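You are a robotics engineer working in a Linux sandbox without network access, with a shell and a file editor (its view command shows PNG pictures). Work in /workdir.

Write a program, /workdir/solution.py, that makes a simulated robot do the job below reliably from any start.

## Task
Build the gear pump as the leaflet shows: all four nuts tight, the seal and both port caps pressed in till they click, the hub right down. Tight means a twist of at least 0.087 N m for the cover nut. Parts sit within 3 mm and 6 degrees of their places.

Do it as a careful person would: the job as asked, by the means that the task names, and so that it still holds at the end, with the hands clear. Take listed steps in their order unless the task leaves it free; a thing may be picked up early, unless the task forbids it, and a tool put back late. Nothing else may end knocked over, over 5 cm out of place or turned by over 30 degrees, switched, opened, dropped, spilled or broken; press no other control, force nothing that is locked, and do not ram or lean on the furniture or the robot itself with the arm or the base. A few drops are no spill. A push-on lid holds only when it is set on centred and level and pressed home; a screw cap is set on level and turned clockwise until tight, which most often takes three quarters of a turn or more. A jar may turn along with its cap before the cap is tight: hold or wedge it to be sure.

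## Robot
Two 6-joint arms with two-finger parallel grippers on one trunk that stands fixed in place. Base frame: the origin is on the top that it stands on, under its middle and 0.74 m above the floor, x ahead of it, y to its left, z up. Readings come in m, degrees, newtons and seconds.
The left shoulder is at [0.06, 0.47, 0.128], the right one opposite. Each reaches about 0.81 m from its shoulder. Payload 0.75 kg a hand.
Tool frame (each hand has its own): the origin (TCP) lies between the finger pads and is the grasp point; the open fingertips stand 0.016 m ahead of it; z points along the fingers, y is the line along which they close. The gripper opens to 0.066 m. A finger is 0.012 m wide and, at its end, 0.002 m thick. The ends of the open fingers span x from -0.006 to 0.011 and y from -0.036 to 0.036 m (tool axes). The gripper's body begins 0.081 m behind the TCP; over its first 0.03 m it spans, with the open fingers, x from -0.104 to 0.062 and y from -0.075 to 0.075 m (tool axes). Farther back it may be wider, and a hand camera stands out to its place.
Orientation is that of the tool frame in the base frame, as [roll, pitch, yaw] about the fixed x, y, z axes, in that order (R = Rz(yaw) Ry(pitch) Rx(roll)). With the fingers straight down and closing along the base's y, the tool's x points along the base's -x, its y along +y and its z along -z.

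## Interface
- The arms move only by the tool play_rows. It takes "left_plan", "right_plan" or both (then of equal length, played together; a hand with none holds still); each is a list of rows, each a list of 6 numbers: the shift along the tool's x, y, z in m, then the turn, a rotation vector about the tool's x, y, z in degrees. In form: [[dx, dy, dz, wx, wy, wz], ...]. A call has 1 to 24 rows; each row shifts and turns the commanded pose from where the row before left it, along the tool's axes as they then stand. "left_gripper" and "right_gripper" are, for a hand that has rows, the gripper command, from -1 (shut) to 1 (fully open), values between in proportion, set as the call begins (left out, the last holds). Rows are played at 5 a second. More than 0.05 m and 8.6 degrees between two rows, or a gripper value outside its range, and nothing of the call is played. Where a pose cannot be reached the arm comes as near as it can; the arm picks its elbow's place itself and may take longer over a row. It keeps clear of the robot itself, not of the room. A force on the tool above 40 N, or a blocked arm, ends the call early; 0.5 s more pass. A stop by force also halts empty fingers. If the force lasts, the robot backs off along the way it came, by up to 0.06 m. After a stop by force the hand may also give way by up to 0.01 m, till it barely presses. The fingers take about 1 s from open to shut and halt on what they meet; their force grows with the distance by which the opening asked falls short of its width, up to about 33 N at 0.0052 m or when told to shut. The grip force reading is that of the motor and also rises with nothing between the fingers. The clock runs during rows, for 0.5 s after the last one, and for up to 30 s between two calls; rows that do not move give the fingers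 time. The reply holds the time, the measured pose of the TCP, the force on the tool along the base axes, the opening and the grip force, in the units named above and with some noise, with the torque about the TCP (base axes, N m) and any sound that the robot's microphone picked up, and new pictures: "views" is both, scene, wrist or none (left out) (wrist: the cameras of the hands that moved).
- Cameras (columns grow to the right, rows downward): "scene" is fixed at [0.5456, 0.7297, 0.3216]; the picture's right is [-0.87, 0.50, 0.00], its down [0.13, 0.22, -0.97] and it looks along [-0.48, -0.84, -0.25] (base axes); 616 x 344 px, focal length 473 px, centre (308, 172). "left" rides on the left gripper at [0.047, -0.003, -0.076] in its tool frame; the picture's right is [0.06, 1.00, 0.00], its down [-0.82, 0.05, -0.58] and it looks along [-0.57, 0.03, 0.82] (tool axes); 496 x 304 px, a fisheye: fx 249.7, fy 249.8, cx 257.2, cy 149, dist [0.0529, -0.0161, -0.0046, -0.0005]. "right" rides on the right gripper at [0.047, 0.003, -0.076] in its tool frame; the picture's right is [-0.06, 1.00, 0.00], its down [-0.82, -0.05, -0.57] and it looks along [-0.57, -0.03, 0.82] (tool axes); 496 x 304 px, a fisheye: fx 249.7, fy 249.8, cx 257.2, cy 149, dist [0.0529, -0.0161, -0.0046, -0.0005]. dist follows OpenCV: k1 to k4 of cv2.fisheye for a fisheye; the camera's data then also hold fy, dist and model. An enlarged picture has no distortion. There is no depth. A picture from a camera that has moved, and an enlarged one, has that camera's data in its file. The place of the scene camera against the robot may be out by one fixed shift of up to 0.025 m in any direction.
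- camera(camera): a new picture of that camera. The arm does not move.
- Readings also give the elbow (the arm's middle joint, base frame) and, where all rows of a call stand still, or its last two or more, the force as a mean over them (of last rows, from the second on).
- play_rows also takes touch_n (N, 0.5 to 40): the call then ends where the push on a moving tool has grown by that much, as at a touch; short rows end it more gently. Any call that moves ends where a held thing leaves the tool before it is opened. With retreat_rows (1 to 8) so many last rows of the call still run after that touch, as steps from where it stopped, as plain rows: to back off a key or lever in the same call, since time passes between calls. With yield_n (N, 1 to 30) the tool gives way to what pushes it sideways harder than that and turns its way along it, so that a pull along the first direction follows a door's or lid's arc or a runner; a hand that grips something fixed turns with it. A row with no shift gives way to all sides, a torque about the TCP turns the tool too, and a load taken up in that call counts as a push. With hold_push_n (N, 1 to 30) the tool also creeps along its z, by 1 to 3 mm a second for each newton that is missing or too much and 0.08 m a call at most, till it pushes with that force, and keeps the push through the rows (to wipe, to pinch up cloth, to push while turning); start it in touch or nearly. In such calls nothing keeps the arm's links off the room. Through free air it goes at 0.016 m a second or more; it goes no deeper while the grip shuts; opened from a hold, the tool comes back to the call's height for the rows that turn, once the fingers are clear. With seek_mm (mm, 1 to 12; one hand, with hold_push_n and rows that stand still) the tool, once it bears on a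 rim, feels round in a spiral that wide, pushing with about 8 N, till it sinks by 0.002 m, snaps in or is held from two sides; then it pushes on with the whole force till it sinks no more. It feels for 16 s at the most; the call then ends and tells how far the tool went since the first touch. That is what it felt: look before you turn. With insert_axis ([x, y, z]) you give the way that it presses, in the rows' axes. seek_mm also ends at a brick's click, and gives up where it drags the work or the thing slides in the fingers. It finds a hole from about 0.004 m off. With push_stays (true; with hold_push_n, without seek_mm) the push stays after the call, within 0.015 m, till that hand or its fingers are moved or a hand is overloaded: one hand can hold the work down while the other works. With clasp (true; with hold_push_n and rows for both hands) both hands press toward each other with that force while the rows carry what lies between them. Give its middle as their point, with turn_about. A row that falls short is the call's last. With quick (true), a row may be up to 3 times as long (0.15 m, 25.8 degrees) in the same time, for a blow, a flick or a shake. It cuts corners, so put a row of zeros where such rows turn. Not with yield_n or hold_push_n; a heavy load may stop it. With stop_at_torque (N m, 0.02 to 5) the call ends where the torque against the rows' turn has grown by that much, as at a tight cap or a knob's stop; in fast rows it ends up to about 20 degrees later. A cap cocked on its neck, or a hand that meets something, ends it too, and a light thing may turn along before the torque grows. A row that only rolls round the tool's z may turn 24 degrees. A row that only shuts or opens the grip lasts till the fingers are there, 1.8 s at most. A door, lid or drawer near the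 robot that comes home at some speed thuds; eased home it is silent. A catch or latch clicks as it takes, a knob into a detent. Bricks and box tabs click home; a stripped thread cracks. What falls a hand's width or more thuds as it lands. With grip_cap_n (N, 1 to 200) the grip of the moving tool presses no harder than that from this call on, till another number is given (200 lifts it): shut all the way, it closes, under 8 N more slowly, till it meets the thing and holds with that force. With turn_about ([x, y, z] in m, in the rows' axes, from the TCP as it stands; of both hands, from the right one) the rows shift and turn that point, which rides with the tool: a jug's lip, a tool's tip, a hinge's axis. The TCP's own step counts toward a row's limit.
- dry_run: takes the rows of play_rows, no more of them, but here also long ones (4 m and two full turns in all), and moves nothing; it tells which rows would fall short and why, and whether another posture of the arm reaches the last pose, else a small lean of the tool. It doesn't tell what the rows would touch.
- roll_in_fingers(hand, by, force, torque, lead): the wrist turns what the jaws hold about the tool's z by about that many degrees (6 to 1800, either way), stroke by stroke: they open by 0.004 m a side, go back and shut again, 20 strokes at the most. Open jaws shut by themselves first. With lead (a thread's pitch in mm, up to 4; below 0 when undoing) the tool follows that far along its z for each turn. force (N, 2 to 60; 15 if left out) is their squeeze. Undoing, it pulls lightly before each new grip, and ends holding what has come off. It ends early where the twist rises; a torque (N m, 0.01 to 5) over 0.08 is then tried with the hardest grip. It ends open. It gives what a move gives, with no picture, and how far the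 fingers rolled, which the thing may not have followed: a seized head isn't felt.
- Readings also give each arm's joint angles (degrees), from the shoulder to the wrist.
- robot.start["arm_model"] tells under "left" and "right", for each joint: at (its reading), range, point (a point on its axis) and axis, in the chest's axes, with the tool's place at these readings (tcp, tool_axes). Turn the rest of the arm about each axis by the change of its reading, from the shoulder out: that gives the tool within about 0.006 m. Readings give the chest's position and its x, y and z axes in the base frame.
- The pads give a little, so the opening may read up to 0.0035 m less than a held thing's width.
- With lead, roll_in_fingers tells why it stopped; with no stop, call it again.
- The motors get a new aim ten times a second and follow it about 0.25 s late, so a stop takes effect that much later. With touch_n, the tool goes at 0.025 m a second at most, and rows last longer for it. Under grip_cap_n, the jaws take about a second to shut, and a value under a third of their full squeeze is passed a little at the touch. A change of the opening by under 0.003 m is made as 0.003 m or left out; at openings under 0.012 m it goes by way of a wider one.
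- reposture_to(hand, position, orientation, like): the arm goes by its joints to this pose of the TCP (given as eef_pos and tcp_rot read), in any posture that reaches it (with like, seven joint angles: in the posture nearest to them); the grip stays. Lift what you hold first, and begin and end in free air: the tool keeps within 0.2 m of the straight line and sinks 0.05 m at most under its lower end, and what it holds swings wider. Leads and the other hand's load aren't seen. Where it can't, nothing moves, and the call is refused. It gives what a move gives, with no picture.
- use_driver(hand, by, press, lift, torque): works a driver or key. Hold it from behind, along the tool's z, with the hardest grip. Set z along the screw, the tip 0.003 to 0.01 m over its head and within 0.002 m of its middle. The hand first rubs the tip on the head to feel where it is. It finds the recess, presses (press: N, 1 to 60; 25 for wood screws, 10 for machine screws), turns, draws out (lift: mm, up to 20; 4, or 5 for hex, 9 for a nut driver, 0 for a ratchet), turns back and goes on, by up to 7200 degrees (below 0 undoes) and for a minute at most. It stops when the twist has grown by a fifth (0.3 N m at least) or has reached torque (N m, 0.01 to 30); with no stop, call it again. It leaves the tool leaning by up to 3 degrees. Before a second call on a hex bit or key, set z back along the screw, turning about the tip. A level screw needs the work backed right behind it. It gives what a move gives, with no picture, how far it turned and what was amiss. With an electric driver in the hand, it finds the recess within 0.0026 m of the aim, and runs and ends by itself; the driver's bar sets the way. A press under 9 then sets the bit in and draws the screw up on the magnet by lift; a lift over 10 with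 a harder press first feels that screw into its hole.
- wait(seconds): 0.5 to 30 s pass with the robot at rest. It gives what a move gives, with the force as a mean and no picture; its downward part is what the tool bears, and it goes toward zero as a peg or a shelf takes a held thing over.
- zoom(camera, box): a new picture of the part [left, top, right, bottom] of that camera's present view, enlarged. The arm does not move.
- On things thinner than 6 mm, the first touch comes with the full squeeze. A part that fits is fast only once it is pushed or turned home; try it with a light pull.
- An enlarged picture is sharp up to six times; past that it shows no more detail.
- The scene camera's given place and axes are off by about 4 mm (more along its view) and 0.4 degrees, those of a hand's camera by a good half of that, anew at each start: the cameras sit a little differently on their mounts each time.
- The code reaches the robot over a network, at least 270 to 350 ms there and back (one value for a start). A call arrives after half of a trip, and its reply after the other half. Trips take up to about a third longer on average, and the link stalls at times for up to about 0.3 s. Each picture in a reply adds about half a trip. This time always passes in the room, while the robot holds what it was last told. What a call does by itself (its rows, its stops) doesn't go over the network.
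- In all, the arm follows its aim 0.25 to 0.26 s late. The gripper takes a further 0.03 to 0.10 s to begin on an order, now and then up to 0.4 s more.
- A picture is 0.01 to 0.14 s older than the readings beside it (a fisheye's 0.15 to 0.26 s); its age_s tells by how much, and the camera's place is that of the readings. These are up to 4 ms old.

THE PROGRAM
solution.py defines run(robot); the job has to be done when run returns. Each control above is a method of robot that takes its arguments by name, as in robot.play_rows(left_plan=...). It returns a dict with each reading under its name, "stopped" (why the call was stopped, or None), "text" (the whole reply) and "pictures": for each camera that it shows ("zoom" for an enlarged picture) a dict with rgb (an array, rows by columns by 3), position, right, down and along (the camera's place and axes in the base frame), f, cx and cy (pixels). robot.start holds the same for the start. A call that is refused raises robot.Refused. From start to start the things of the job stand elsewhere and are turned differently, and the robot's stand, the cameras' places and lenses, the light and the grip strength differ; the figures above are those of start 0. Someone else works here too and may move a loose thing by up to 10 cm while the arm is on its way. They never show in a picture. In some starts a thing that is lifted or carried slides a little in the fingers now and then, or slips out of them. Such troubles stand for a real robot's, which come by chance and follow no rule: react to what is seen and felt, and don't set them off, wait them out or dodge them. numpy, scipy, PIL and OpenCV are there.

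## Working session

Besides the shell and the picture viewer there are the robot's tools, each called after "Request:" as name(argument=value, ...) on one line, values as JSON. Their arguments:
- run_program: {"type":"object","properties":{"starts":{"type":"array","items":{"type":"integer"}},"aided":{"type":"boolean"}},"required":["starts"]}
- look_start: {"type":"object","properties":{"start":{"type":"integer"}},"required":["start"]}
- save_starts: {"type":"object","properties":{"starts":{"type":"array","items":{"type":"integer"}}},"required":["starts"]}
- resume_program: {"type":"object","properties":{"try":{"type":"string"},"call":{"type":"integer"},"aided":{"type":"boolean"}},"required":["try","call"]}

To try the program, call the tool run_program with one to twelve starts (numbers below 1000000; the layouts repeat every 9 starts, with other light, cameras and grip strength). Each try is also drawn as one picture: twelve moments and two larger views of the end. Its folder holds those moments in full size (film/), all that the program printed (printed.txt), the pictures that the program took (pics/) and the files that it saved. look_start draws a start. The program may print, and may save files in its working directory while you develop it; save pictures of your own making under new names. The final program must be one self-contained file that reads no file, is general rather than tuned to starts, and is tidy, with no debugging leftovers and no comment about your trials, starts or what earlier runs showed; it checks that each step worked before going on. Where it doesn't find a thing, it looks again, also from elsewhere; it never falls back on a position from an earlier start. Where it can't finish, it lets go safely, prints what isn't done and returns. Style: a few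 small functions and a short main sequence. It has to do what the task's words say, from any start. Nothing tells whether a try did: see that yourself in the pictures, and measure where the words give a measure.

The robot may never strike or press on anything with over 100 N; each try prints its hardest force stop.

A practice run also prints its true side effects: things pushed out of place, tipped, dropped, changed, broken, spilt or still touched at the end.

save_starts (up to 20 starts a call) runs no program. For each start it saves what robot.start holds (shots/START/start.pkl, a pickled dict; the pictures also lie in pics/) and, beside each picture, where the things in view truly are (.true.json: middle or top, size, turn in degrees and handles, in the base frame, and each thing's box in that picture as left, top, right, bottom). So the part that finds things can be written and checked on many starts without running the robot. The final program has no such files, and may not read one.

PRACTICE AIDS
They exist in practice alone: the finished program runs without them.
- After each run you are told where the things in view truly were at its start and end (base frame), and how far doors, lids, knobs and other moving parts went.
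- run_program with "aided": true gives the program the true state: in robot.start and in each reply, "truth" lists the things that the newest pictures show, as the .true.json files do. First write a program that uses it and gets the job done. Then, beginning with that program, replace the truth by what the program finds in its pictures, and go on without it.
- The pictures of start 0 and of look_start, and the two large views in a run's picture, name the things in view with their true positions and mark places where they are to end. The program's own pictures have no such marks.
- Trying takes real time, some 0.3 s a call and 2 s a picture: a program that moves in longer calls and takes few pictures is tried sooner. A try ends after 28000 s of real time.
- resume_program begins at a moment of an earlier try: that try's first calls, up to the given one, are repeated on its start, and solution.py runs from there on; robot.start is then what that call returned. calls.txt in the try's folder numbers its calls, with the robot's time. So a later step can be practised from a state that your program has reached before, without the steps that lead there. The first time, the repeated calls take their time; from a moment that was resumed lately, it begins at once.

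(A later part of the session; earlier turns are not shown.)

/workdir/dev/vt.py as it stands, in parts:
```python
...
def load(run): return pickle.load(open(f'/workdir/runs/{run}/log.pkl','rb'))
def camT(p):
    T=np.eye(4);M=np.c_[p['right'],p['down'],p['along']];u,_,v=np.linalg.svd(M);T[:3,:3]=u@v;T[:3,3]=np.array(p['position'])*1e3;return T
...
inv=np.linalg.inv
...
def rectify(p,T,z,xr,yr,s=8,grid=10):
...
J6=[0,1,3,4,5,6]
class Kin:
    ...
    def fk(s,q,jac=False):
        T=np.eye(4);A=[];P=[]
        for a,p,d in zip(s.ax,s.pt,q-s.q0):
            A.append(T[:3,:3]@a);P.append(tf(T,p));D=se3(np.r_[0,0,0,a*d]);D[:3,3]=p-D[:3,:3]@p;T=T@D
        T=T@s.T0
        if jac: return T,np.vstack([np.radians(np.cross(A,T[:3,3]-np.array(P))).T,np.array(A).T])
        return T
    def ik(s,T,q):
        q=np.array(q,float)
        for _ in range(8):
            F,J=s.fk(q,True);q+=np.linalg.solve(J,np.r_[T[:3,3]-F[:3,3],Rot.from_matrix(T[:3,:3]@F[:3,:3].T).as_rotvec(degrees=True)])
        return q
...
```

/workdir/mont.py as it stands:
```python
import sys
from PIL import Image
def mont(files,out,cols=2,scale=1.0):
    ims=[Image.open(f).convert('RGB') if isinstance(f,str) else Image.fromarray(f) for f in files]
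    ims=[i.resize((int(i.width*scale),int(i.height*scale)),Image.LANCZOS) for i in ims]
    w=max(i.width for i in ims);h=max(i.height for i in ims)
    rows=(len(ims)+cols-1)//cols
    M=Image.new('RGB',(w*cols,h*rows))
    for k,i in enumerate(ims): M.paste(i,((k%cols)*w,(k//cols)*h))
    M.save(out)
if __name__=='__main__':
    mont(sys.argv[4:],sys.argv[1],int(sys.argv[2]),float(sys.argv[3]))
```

View /workdir/pics/m_009_start0.png

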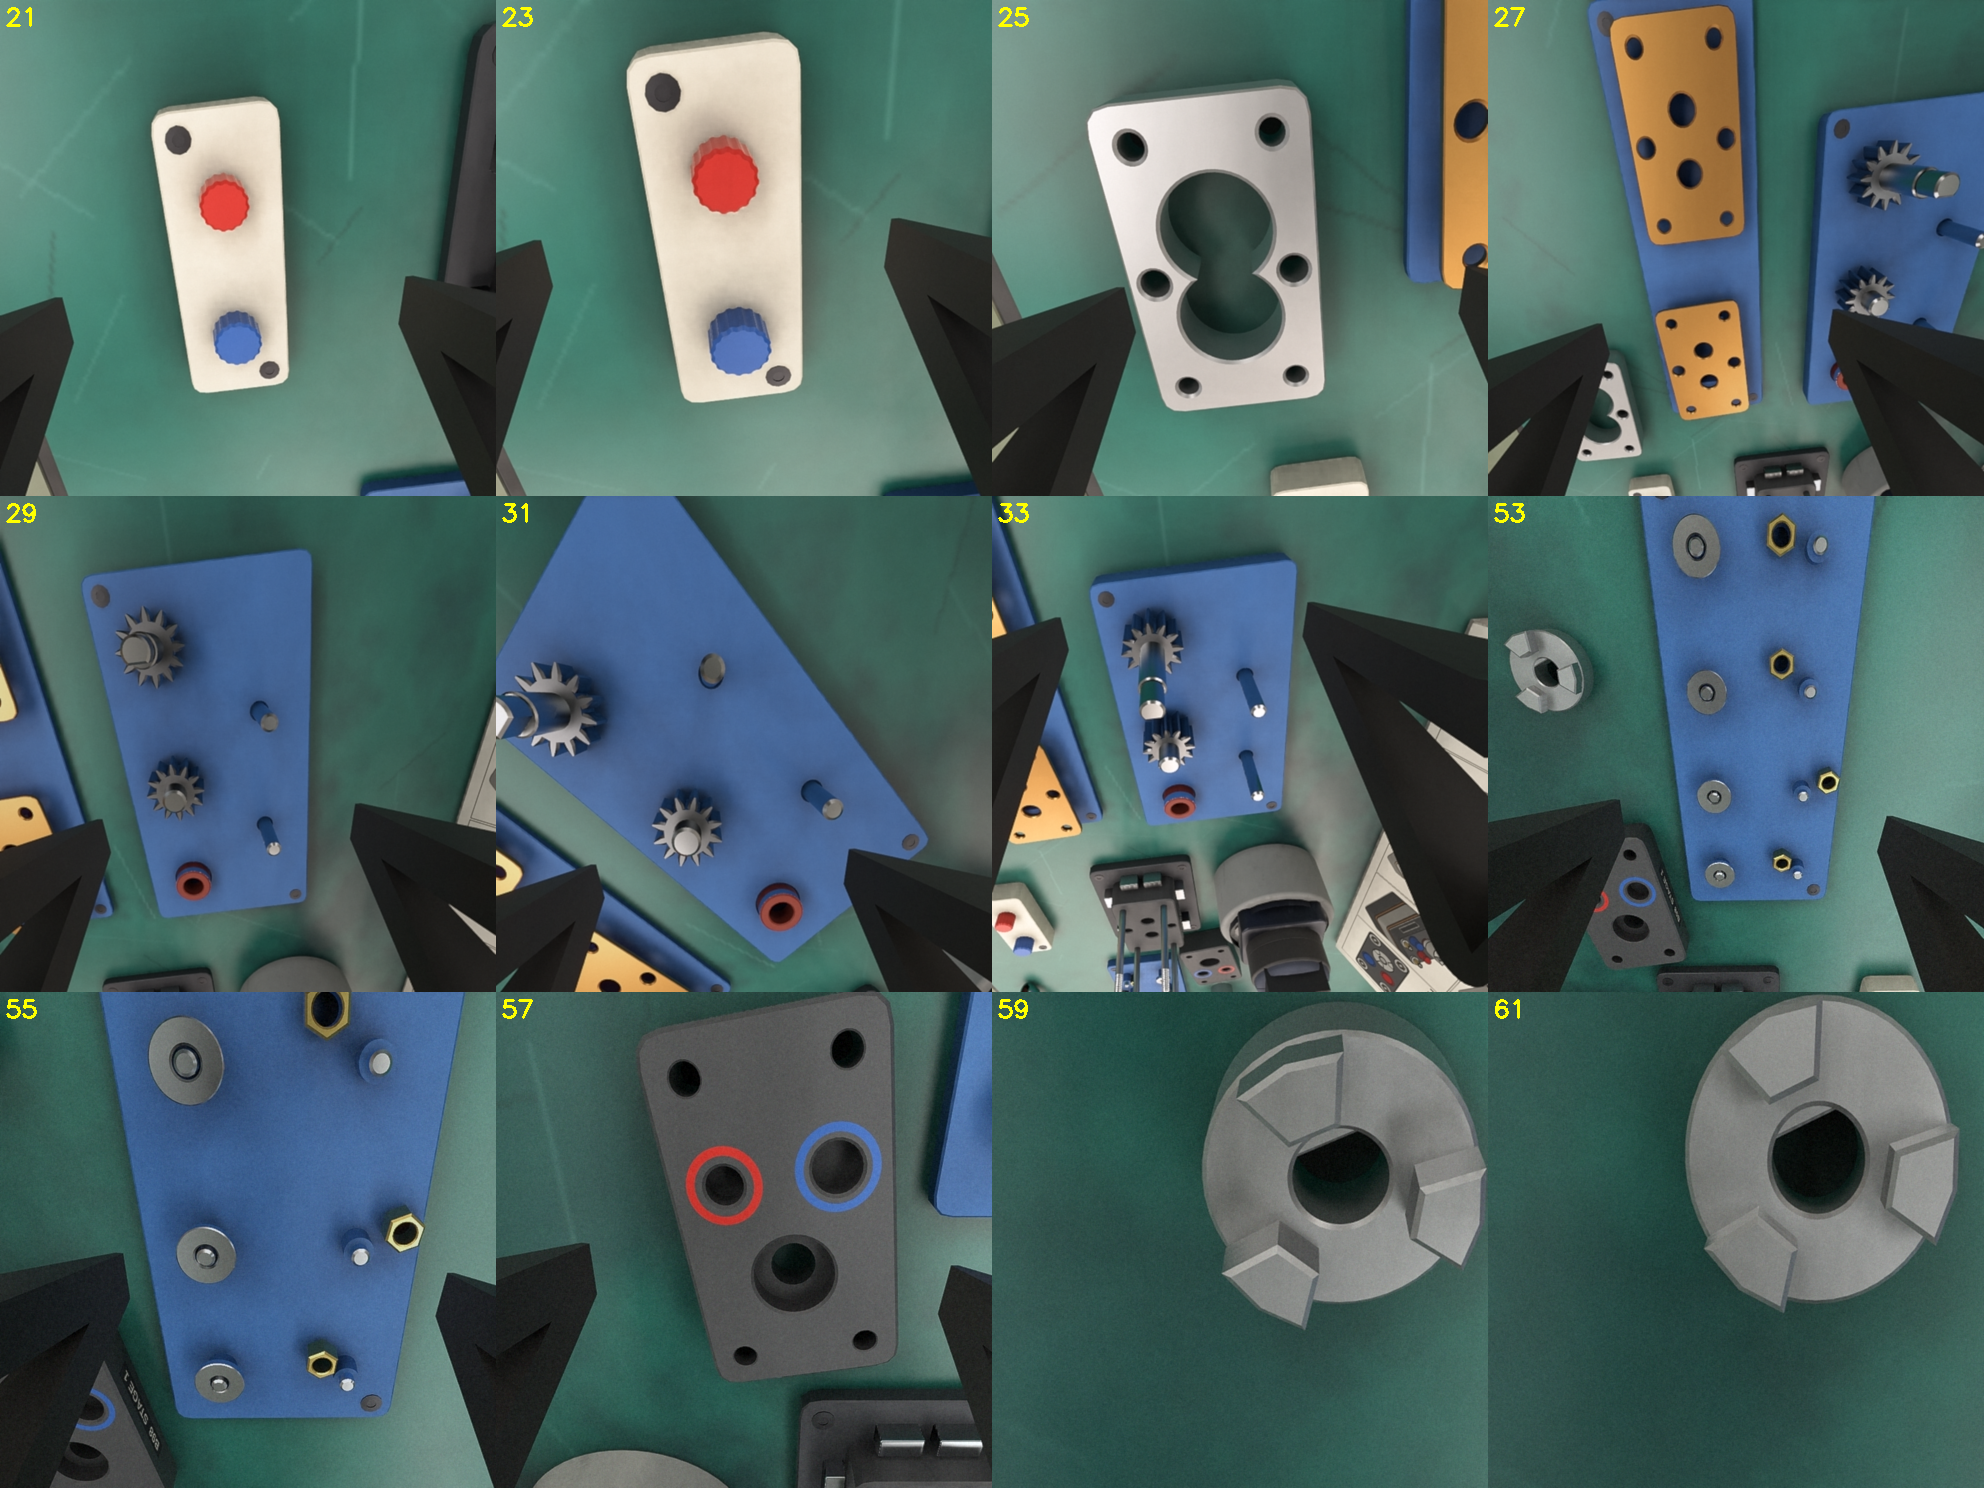

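View /workdir/pics/m_005_start7.png

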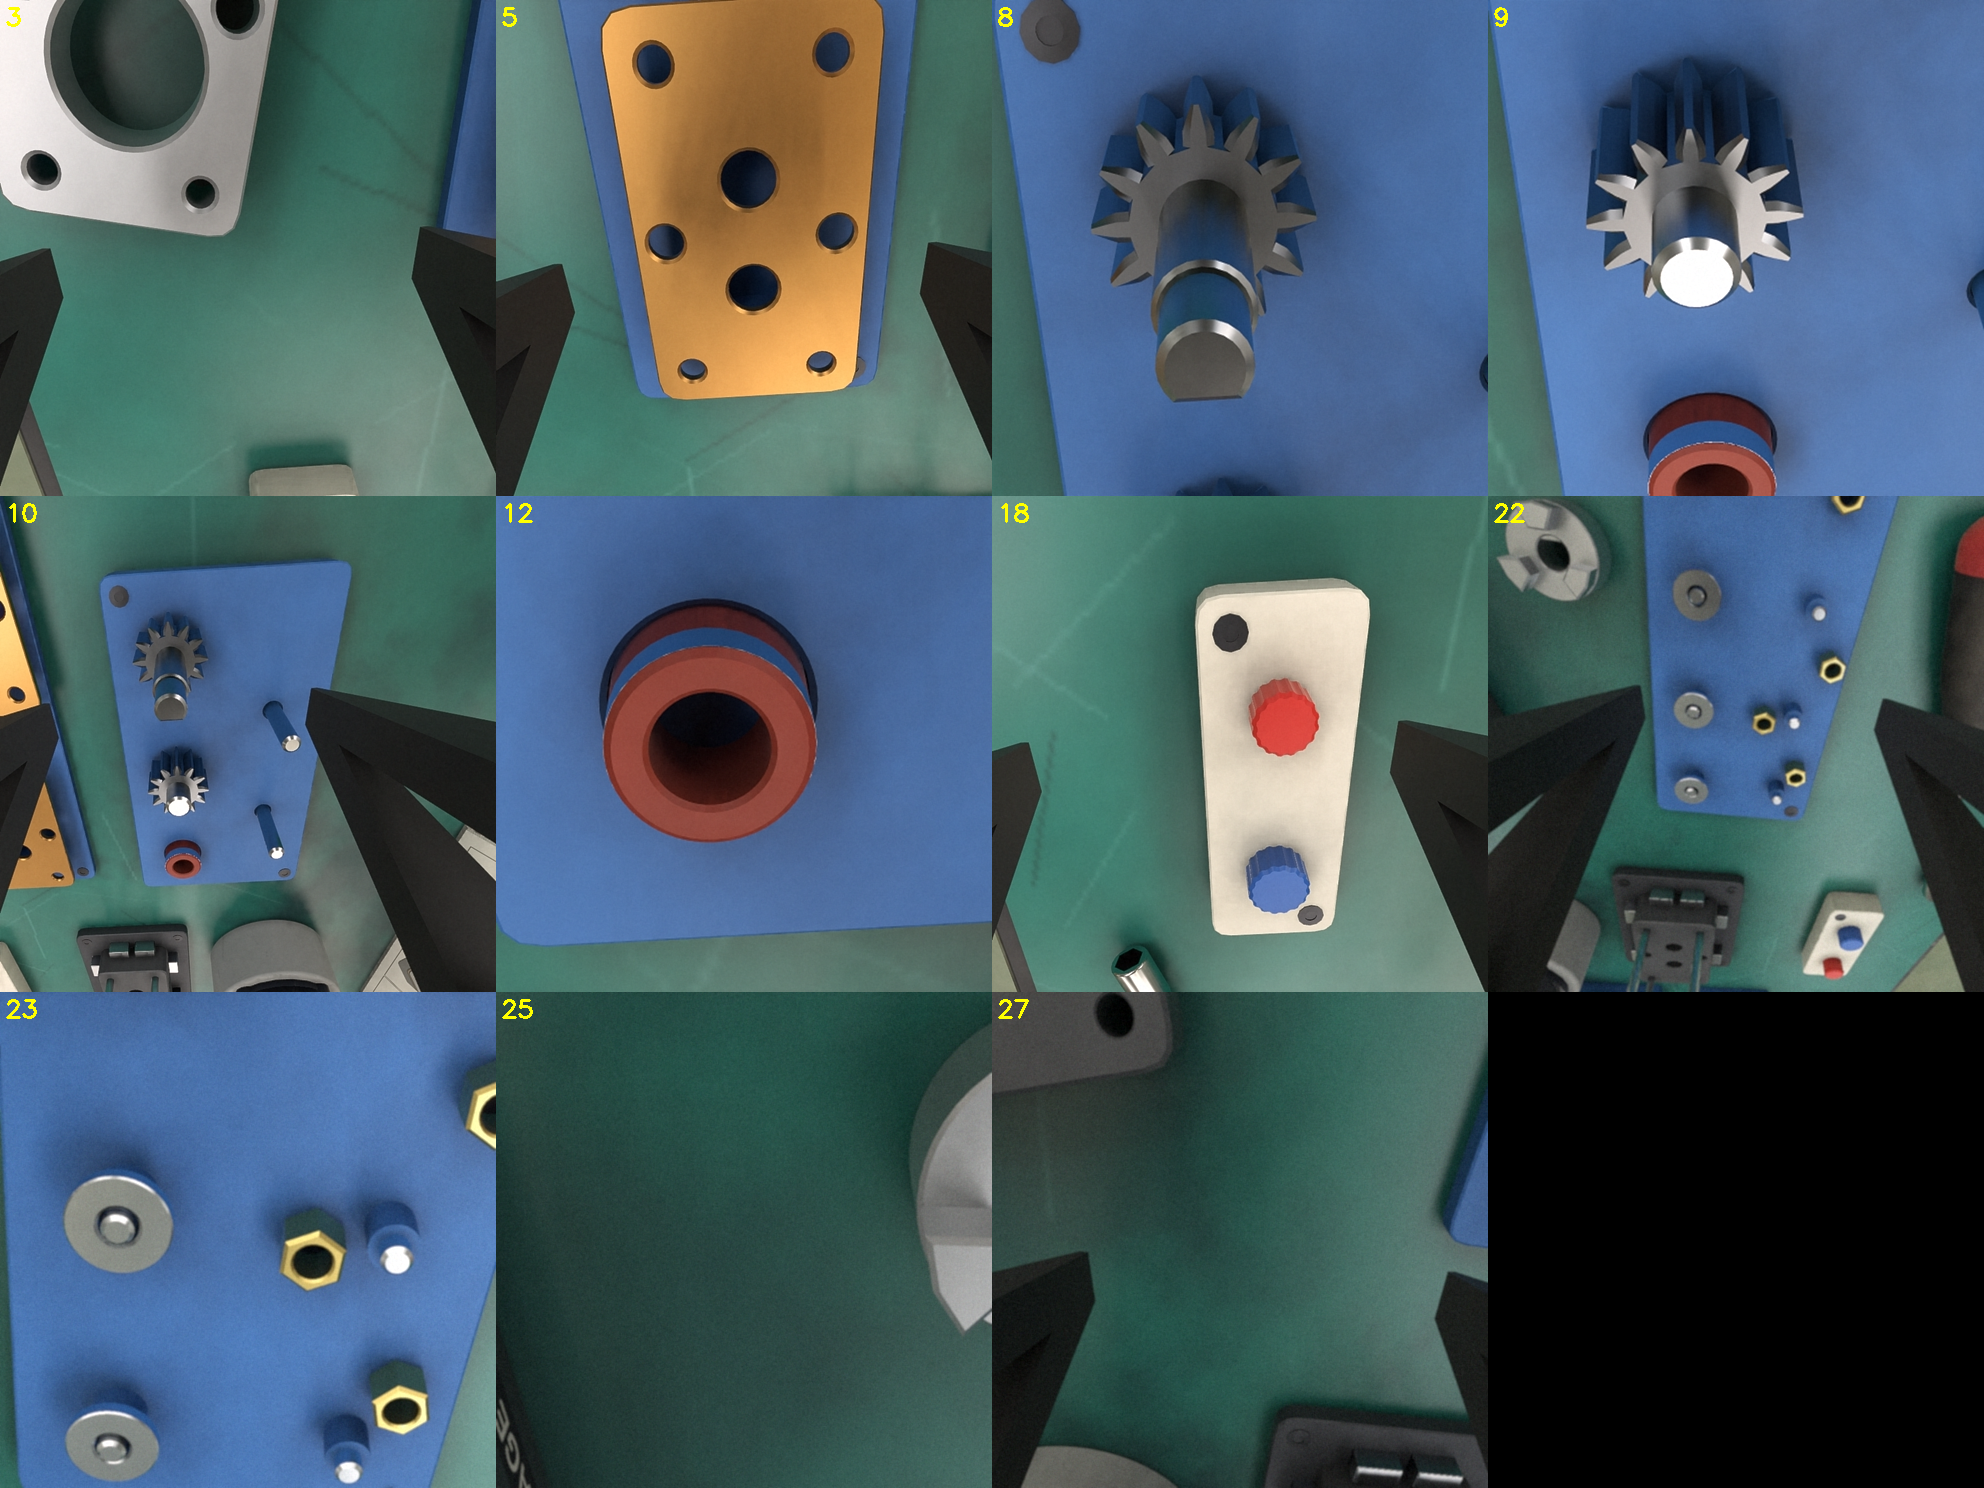

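```bash
cd /workdir/dev; ls /tmp/*.pkl; cat > m0.py <<'E'
from vt import *
out=pickle.load(open('/tmp/cal0.pkl','rb'));L9=load('009_start0')
print(out['right'][0],out['left'][0])
def W2C(i):
    e=L9[i];h=e['hand'];K=Kin(L9[0],h);x,X,Xc=out[h];p=e['pictures']['zoom']
    q=K.ik(camT(p)@inv(X),np.array(e[h+'_joint angles'])[J6])
    return p,inv(K.fk(q+x[:6])@Xc)
E
python3 -c "
from m0 import *
ims=[]
for i,z,xr,yr in((29,18,(-10,110),(-310,-120)),(33,18,(-10,110),(-310,-120)),(31,18,(-10,110),(-310,-120))):
    p,T=W2C(i);ims.append(rectify(p,T,z,xr,yr,5))
mont(ims,'../pics/a.png',3)
"
```

```text
/tmp/Ts.pkl
/tmp/Ts2.pkl
/tmp/cal0.pkl
[ -2.04  -0.03  -0.97   4.17   1.29   0.1   -1.93   1.23  -3.41   0.3    0.36   0.28 120.64  18.71  28.37  -0.62] [ -0.54  -0.72   1.     0.62  -1.97  -3.88   0.24   0.71   3.05  -0.1   -0.19  -0.1  122.39  18.39  26.51   0.39]
```

View /workdir/pics/a.png

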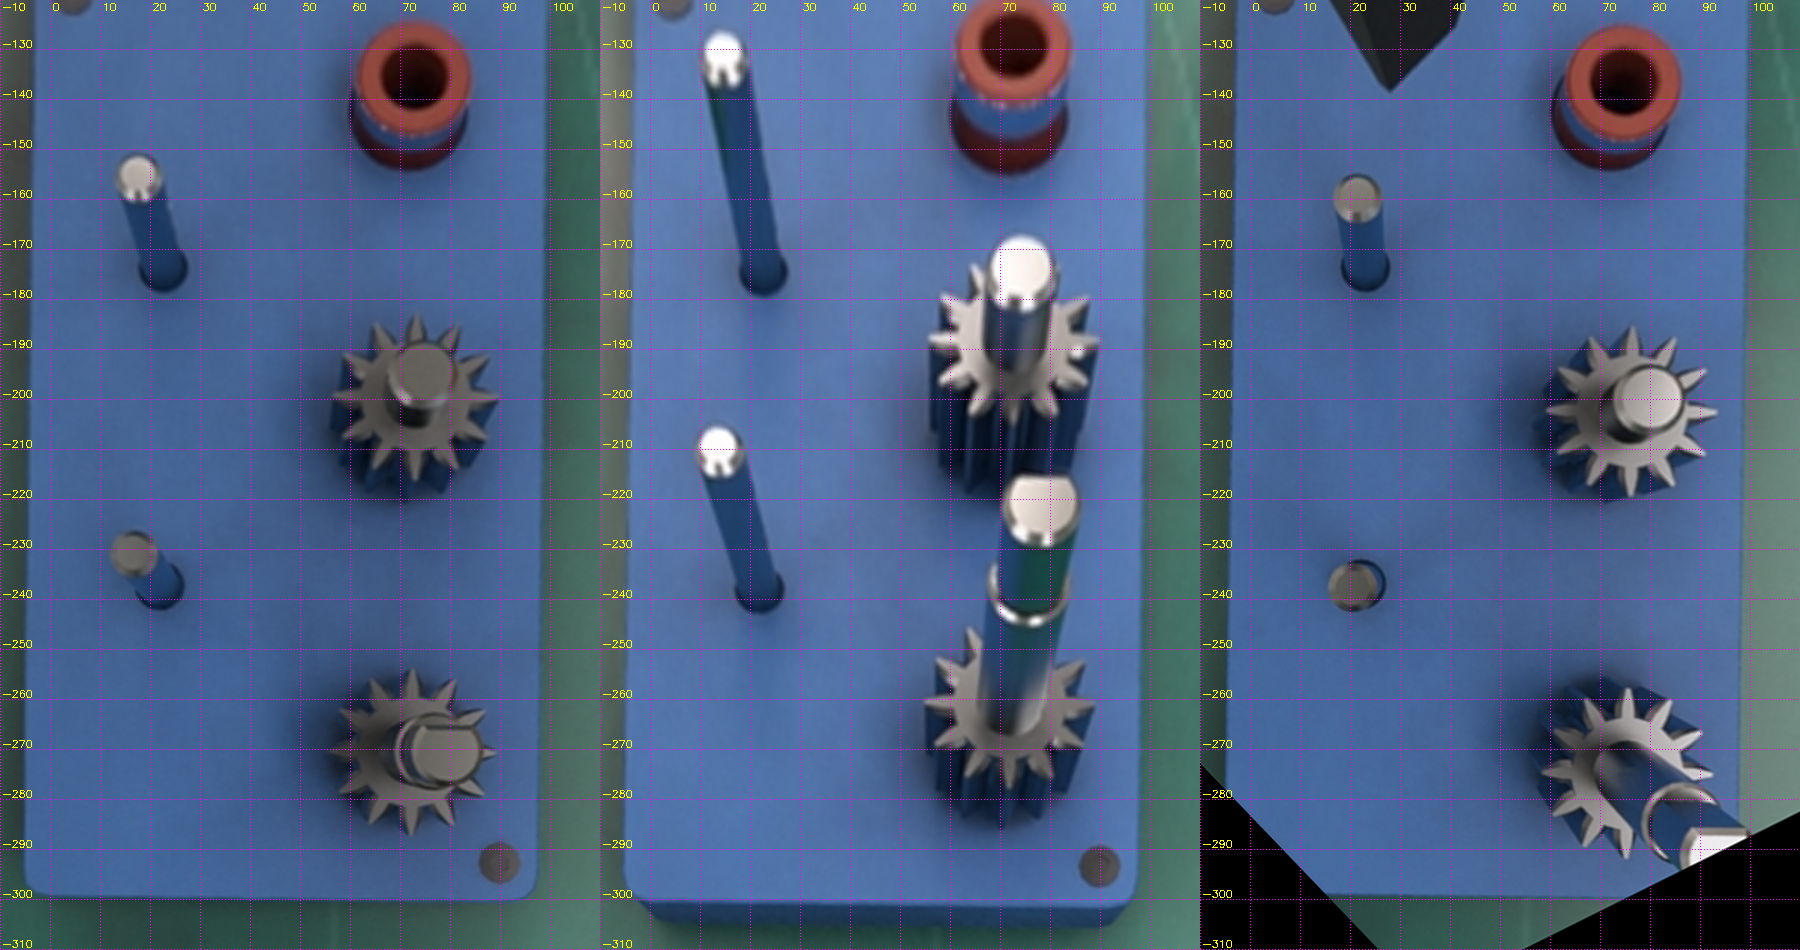

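```bash
cd /workdir/dev; python3 -c "
from m0 import *
ims=[]
for i,z,xr,yr in((29,18,(-10,110),(-310,-100)),(27,8,(120,220),(-380,-100)),(53,8,(90,200),(130,345)),(21,12,(215,275),(-50,70))):
    p,T=W2C(i);ims.append(rectify(p,T,z,xr,yr,4))
mont(ims,'../pics/a.png',4)
ims=[]
for i,z,xr,yr in((25,22,(230,300),(-182,-76)),(57,20,(25,100),(90,196))):
    p,T=W2C(i);ims.append(rectify(p,T,z,xr,yr,8))
p,T=W2C(59);ims.append(rectify(p,T,16,(32,76),(245,295),16,5))
mont(ims,'../pics/b.png',3)
"
```

```text
[ -2.04  -0.03  -0.97   4.17   1.29   0.1   -1.93   1.23  -3.41   0.3    0.36   0.28 120.64  18.71  28.37  -0.62] [ -0.54  -0.72   1.     0.62  -1.97  -3.88   0.24   0.71   3.05  -0.1   -0.19  -0.1  122.39  18.39  26.51   0.39]
```

View /workdir/pics/a.png

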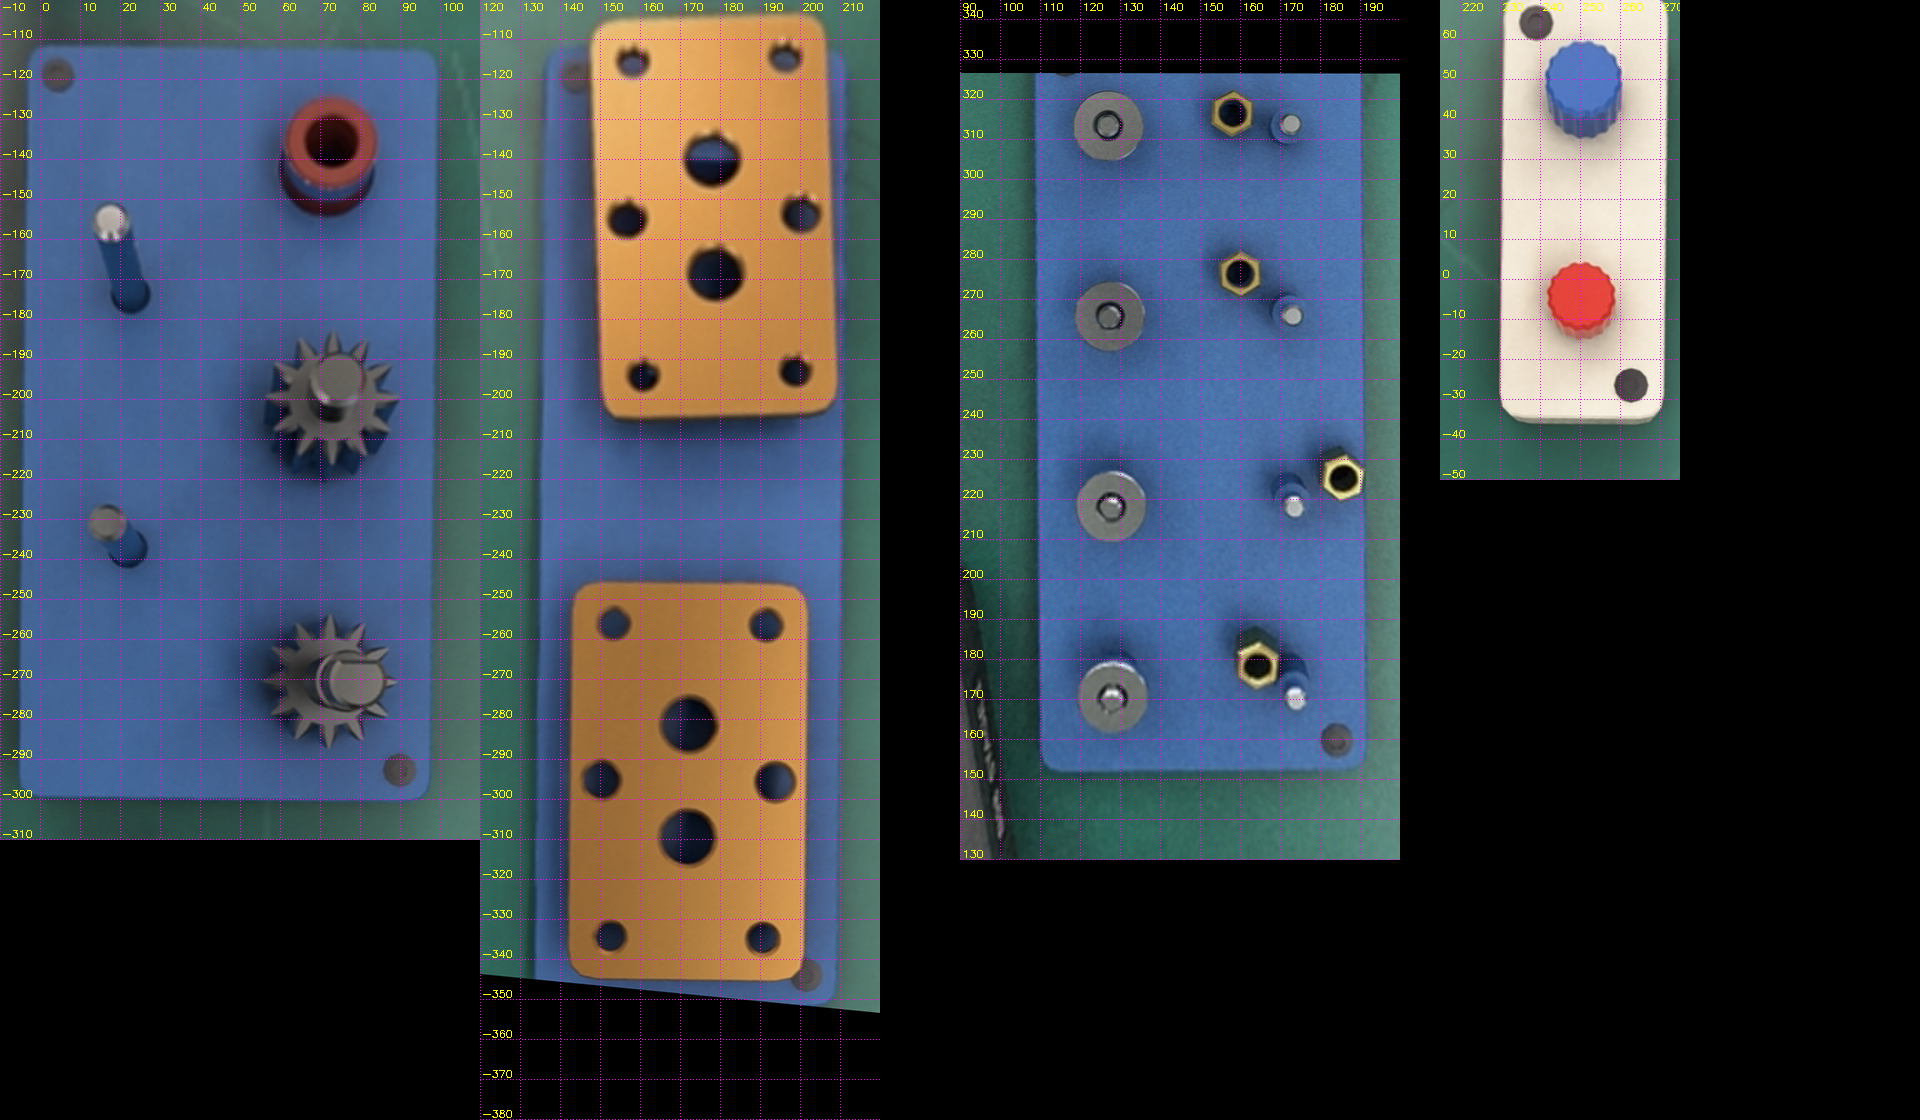

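View /workdir/pics/b.png

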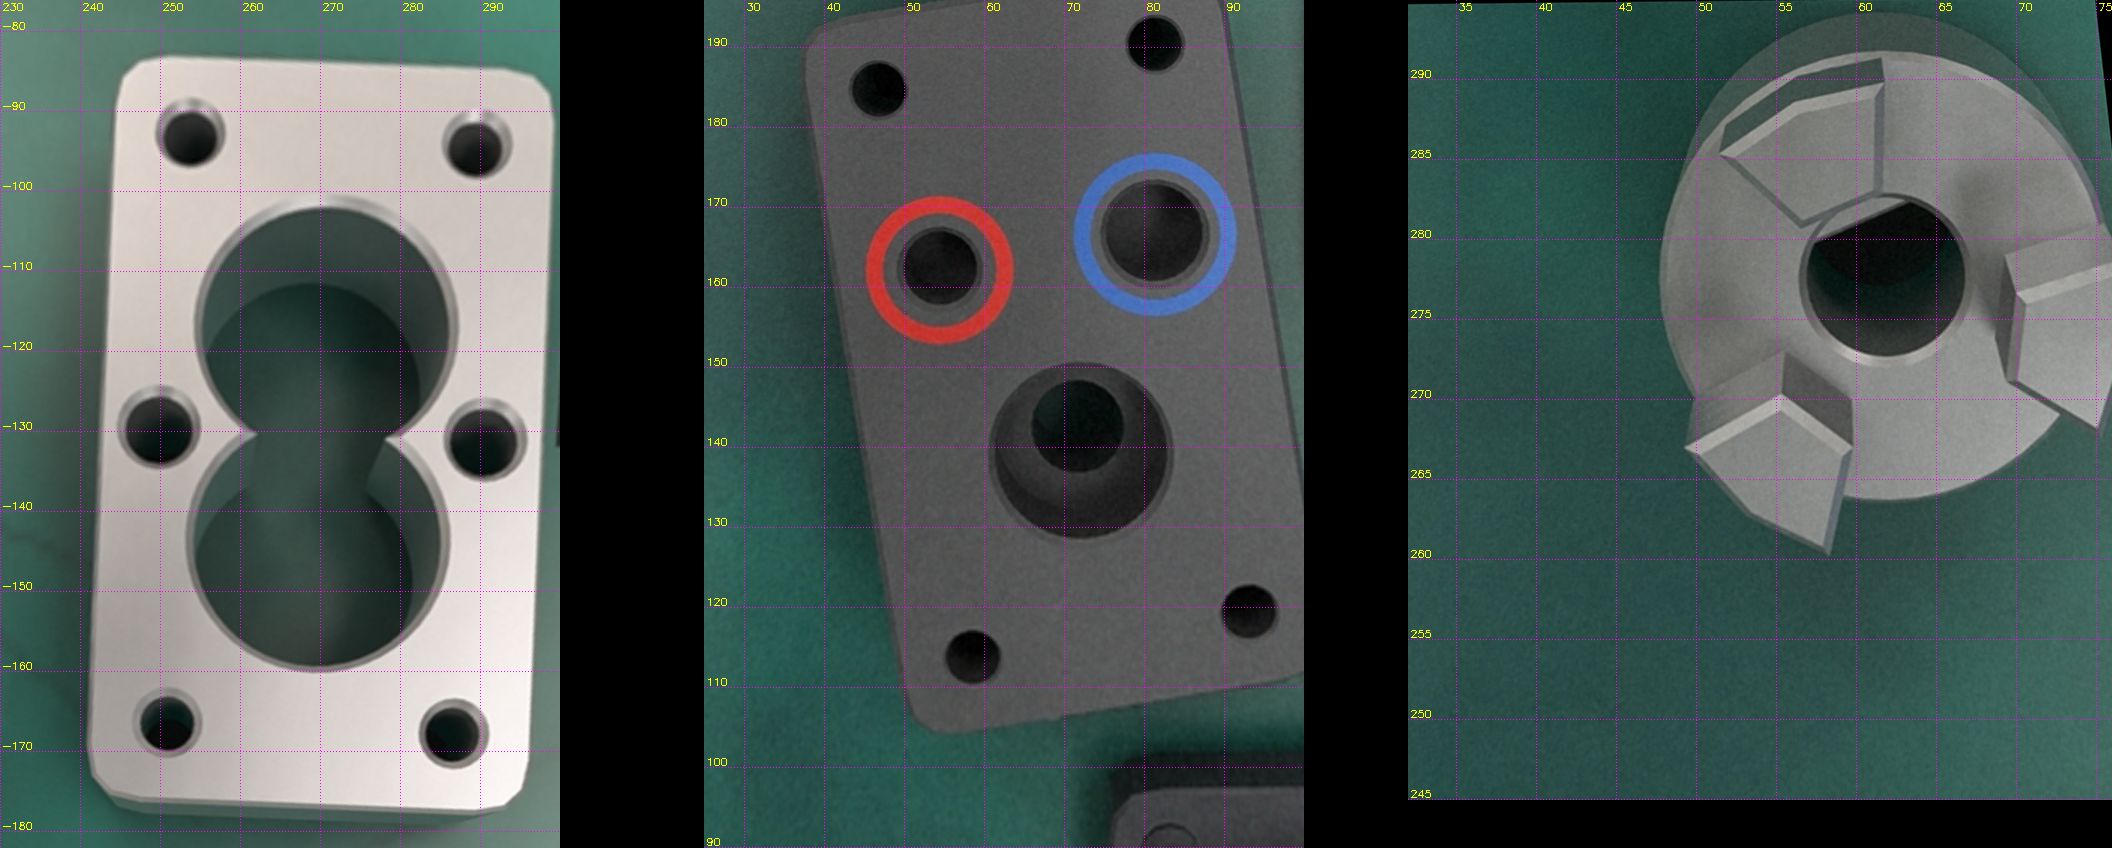

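```bash
cd /workdir/dev; python3 -c "
from m0 import *
mont([L9[i]['pictures']['zoom']['rgb'] for i in (4,8,10,38,42,44)],'../pics/a.png',3,1.3)
for h in('right','left'):
    m=L9[0]['arm_model'][h];print(m['range'],m['at'])
p=L9[0]['pictures']['right'];print({k:v for k,v in p.items() if k!='rgb'})
import cv2
for i in (4,13,17,21,27,31,33,53,59,61):
    e=L9[i];p=L9[0]['pictures'][e['hand']];z=e['pictures']['zoom'];b=e['box']
    K=np.array([[p['f'],0,p['cx']],[0,p['fy'],p['cy']],[0,0,1]])
    u=cv2.fisheye.undistortPoints(np.array([[[b[0],b[1]],[b[2],b[1]],[b[0],b[3]],[b[2],b[3]]]],float),K,np.array(p['dist']))[0]
    print(b,'bbox c',(u.min(0)+u.max(0))/2*100,'half',(u.max(0)-u.min(0))/2*100,'got',(248-z['cx'])/z['f']*100,(248-z['cy'])/z['f']*100,24800/z['f'])
print({k:v for k,v in z.items() if k!='rgb'}); print({k:v for k,v in L9[3].items() if k not in('pictures','truth')})
"
```

```text
[ -2.04  -0.03  -0.97   4.17   1.29   0.1   -1.93   1.23  -3.41   0.3    0.36   0.28 120.64  18.71  28.37  -0.62] [ -0.54  -0.72   1.     0.62  -1.97  -3.88   0.24   0.71   3.05  -0.1   -0.19  -0.1  122.39  18.39  26.51   0.39]
[[-175.0, 175.0], [-104.0, 70.0], [0.0, 0.0], [2.0, 178.0], [-175.0, 175.0], [-105.0, 126.0], [-175.0, 175.0]] [0.1, -3.7, 0.0, 99.31, -0.13, 85.55, -0.34]
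[[-175.0, 175.0], [-104.0, 70.0], [0.0, 0.0], [2.0, 178.0], [-175.0, 175.0], [-105.0, 126.0], [-175.0, 175.0]] [28.91, -14.74, 0.0, 88.33, -0.07, 107.49, 28.78]
{'position': array([ 0.35, -0.47,  0.28]), 'right': array([ 0.05,  1.  , -0.  ]), 'down': array([ 0.83, -0.04,  0.56]), 'along': array([ 0.56, -0.03, -0.83]), 'f': 249.7, 'cx': 257.2, 'cy': 149.0, 'fy': 249.8, 'dist': array([ 0.05, -0.02, -0.  , -0.  ]), 'model': 'fisheye', 'age_s': 0.161}
[137, 20, 377, 260] bbox c [-0.11 -4.86] half [56.33 55.68] got -0.09082652134423382 -4.813805631244321 56.31244323342416
[157, 0, 377, 165] bbox c [  5.38 -32.7 ] half [52.75 39.57] got 5.42207101849883 -32.66000425260472 52.73229853285137
[169, 0, 389, 139] bbox c [ 12.02 -38.9 ] half [53.16 34.75] got 12.090032154340838 -38.778135048231505 53.161843515541264
[164, 0, 364, 180] bbox c [  3.6  -28.91] half [47.3  42.07] got 3.6231884057971016 -28.87109077040427 47.29214340198322
[127, 0, 407, 135] bbox c [  6.18 -41.11] half [70.4  35.03] got 6.242905788876278 -40.805902383654946 70.37457434733258
[138, 0, 398, 84] bbox c [  6.48 -51.64] half [64.26 23.19] got 6.526806526806523 -50.6086506086506 64.23206423206423
[153, 42, 413, 302] bbox c [15.73 14.1 ] half [65.59 65.73] got 15.796448449509674 14.153193745030482 65.73018817916777
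[120, 0, 380, 131] bbox c [ -4.31 -41.05] half [64.17 33.29] got -4.267977237454733 -40.73978272115882 64.14899120538023
[187, 38, 297, 148] bbox c [ -6.76 -24.34] half [23.79 23.94] got -6.7303978370027036 -24.333719582850524 23.94747006566242
[193, 0, 303, 68] bbox c [ -4.32 -50.9 ] half [25.01 17.15] got -4.306171843485275 -50.70592981040741 25.01008471157725
{'position': array([0.05, 0.29, 0.14]), 'right': array([1.  , 0.06, 0.02]), 'down': array([ 0.04, -0.82,  0.57]), 'along': array([ 0.05, -0.57, -0.82]), 'f': 991.6, 'cx': 290.7, 'cy': 750.8, 'age_s': 0.257}
{'stopped': None, 'text': "clock: 7.6\nleft_eef_pos: [0.2927, 0.3418, 0.3184]\nleft_tcp_rot: [179.5, -0.8, 179.9]\nleft_force: [1.4, -0.2, 0.4]\nleft_mean force: [0.49, -0.4, 0.54]\nleft_wrist_torque: [0.02, 0.03, 0.03]\nleft_gripper_width: 0.066\nleft_grasp_force: 0.0\nleft_joint angles: [28.9, -14.7, 0.0, 88.4, -0.1, 107.4, 28.8]\nleft_elbow: [0.044, 0.479, 0.4332]\nright_eef_pos: [0.2714, -0.3098, 0.0621]\nright_tcp_rot: [-179.2, -0.2, -90.2]\nright_force: [-0.8, -0.1, 1.8]\nright_mean force: [-0.09, 0.83, 2.23]\nright_wrist_torque: [-0.07, 0.04, -0.09]\nright_gripper_width: 0.066\nright_grasp_force: 0.0\nright_joint angles: [37.7, -7.9, 0.0, 132.8, -0.9, 54.6, -51.7]\nright_elbow: [0.0742, -0.459, 0.433]\nright joints allow a turn about the tool's z of: [220.0, -120.0]\nchest position: [-0.0, 0.0, 0.128]\nchest axes: [[1.0, 0.0, 0.0], [0.0, 1.0, 0.0], [0.0, 0.0, 1.0]]", 'clock': 7.6, 'left_eef_pos': [0.2927, 0.3418, 0.3184], 'left_tcp_rot': [179.5, -0.8, 179.9], 'left_force': [1.4, -0.2, 0.4], 'left_mean force': [0.49, -0.4, 0.54], 'left_wrist_torque': [0.02, 0.03, 0.03], 'left_gripper_width': 0.066, 'left_grasp_force': 0.0, 'left_joint angles': [28.9, -14.7, 0.0, 88.4, -0.1, 107.4, 28.8], 'left_elbow': [0.044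, 0.479, 0.4332], 'right_eef_pos': [0.2714, -0.3098, 0.0621], 'right_tcp_rot': [-179.2, -0.2, -90.2], 'right_force': [-0.8, -0.1, 1.8], 'right_mean force': [-0.09, 0.83, 2.23], 'right_wrist_torque': [-0.07, 0.04, -0.09], 'right_gripper_width': 0.066, 'right_grasp_force': 0.0, 'right_joint angles': [37.7, -7.9, 0.0, 132.8, -0.9, 54.6, -51.7], 'right_elbow': [0.0742, -0.459, 0.433], "right joints allow a turn about the tool's z of": [220.0, -120.0], 'chest position': [-0.0, 0.0, 0.128], 'chest axes': [[1.0, 0.0, 0.0], [0.0, 1.0, 0.0], [0.0, 0.0, 1.0]], 'hand': 'right', 'cmd': array([[-0.  , -1.  ,  0.  ,  0.27],
       [-1.  , -0.  ,  0.  , -0.31],
       [ 0.  ,  0.  , -1.  ,  0.06],
       [ 0.  ,  0.  ,  0.  ,  1.  ]]), 'tag': ''}
```

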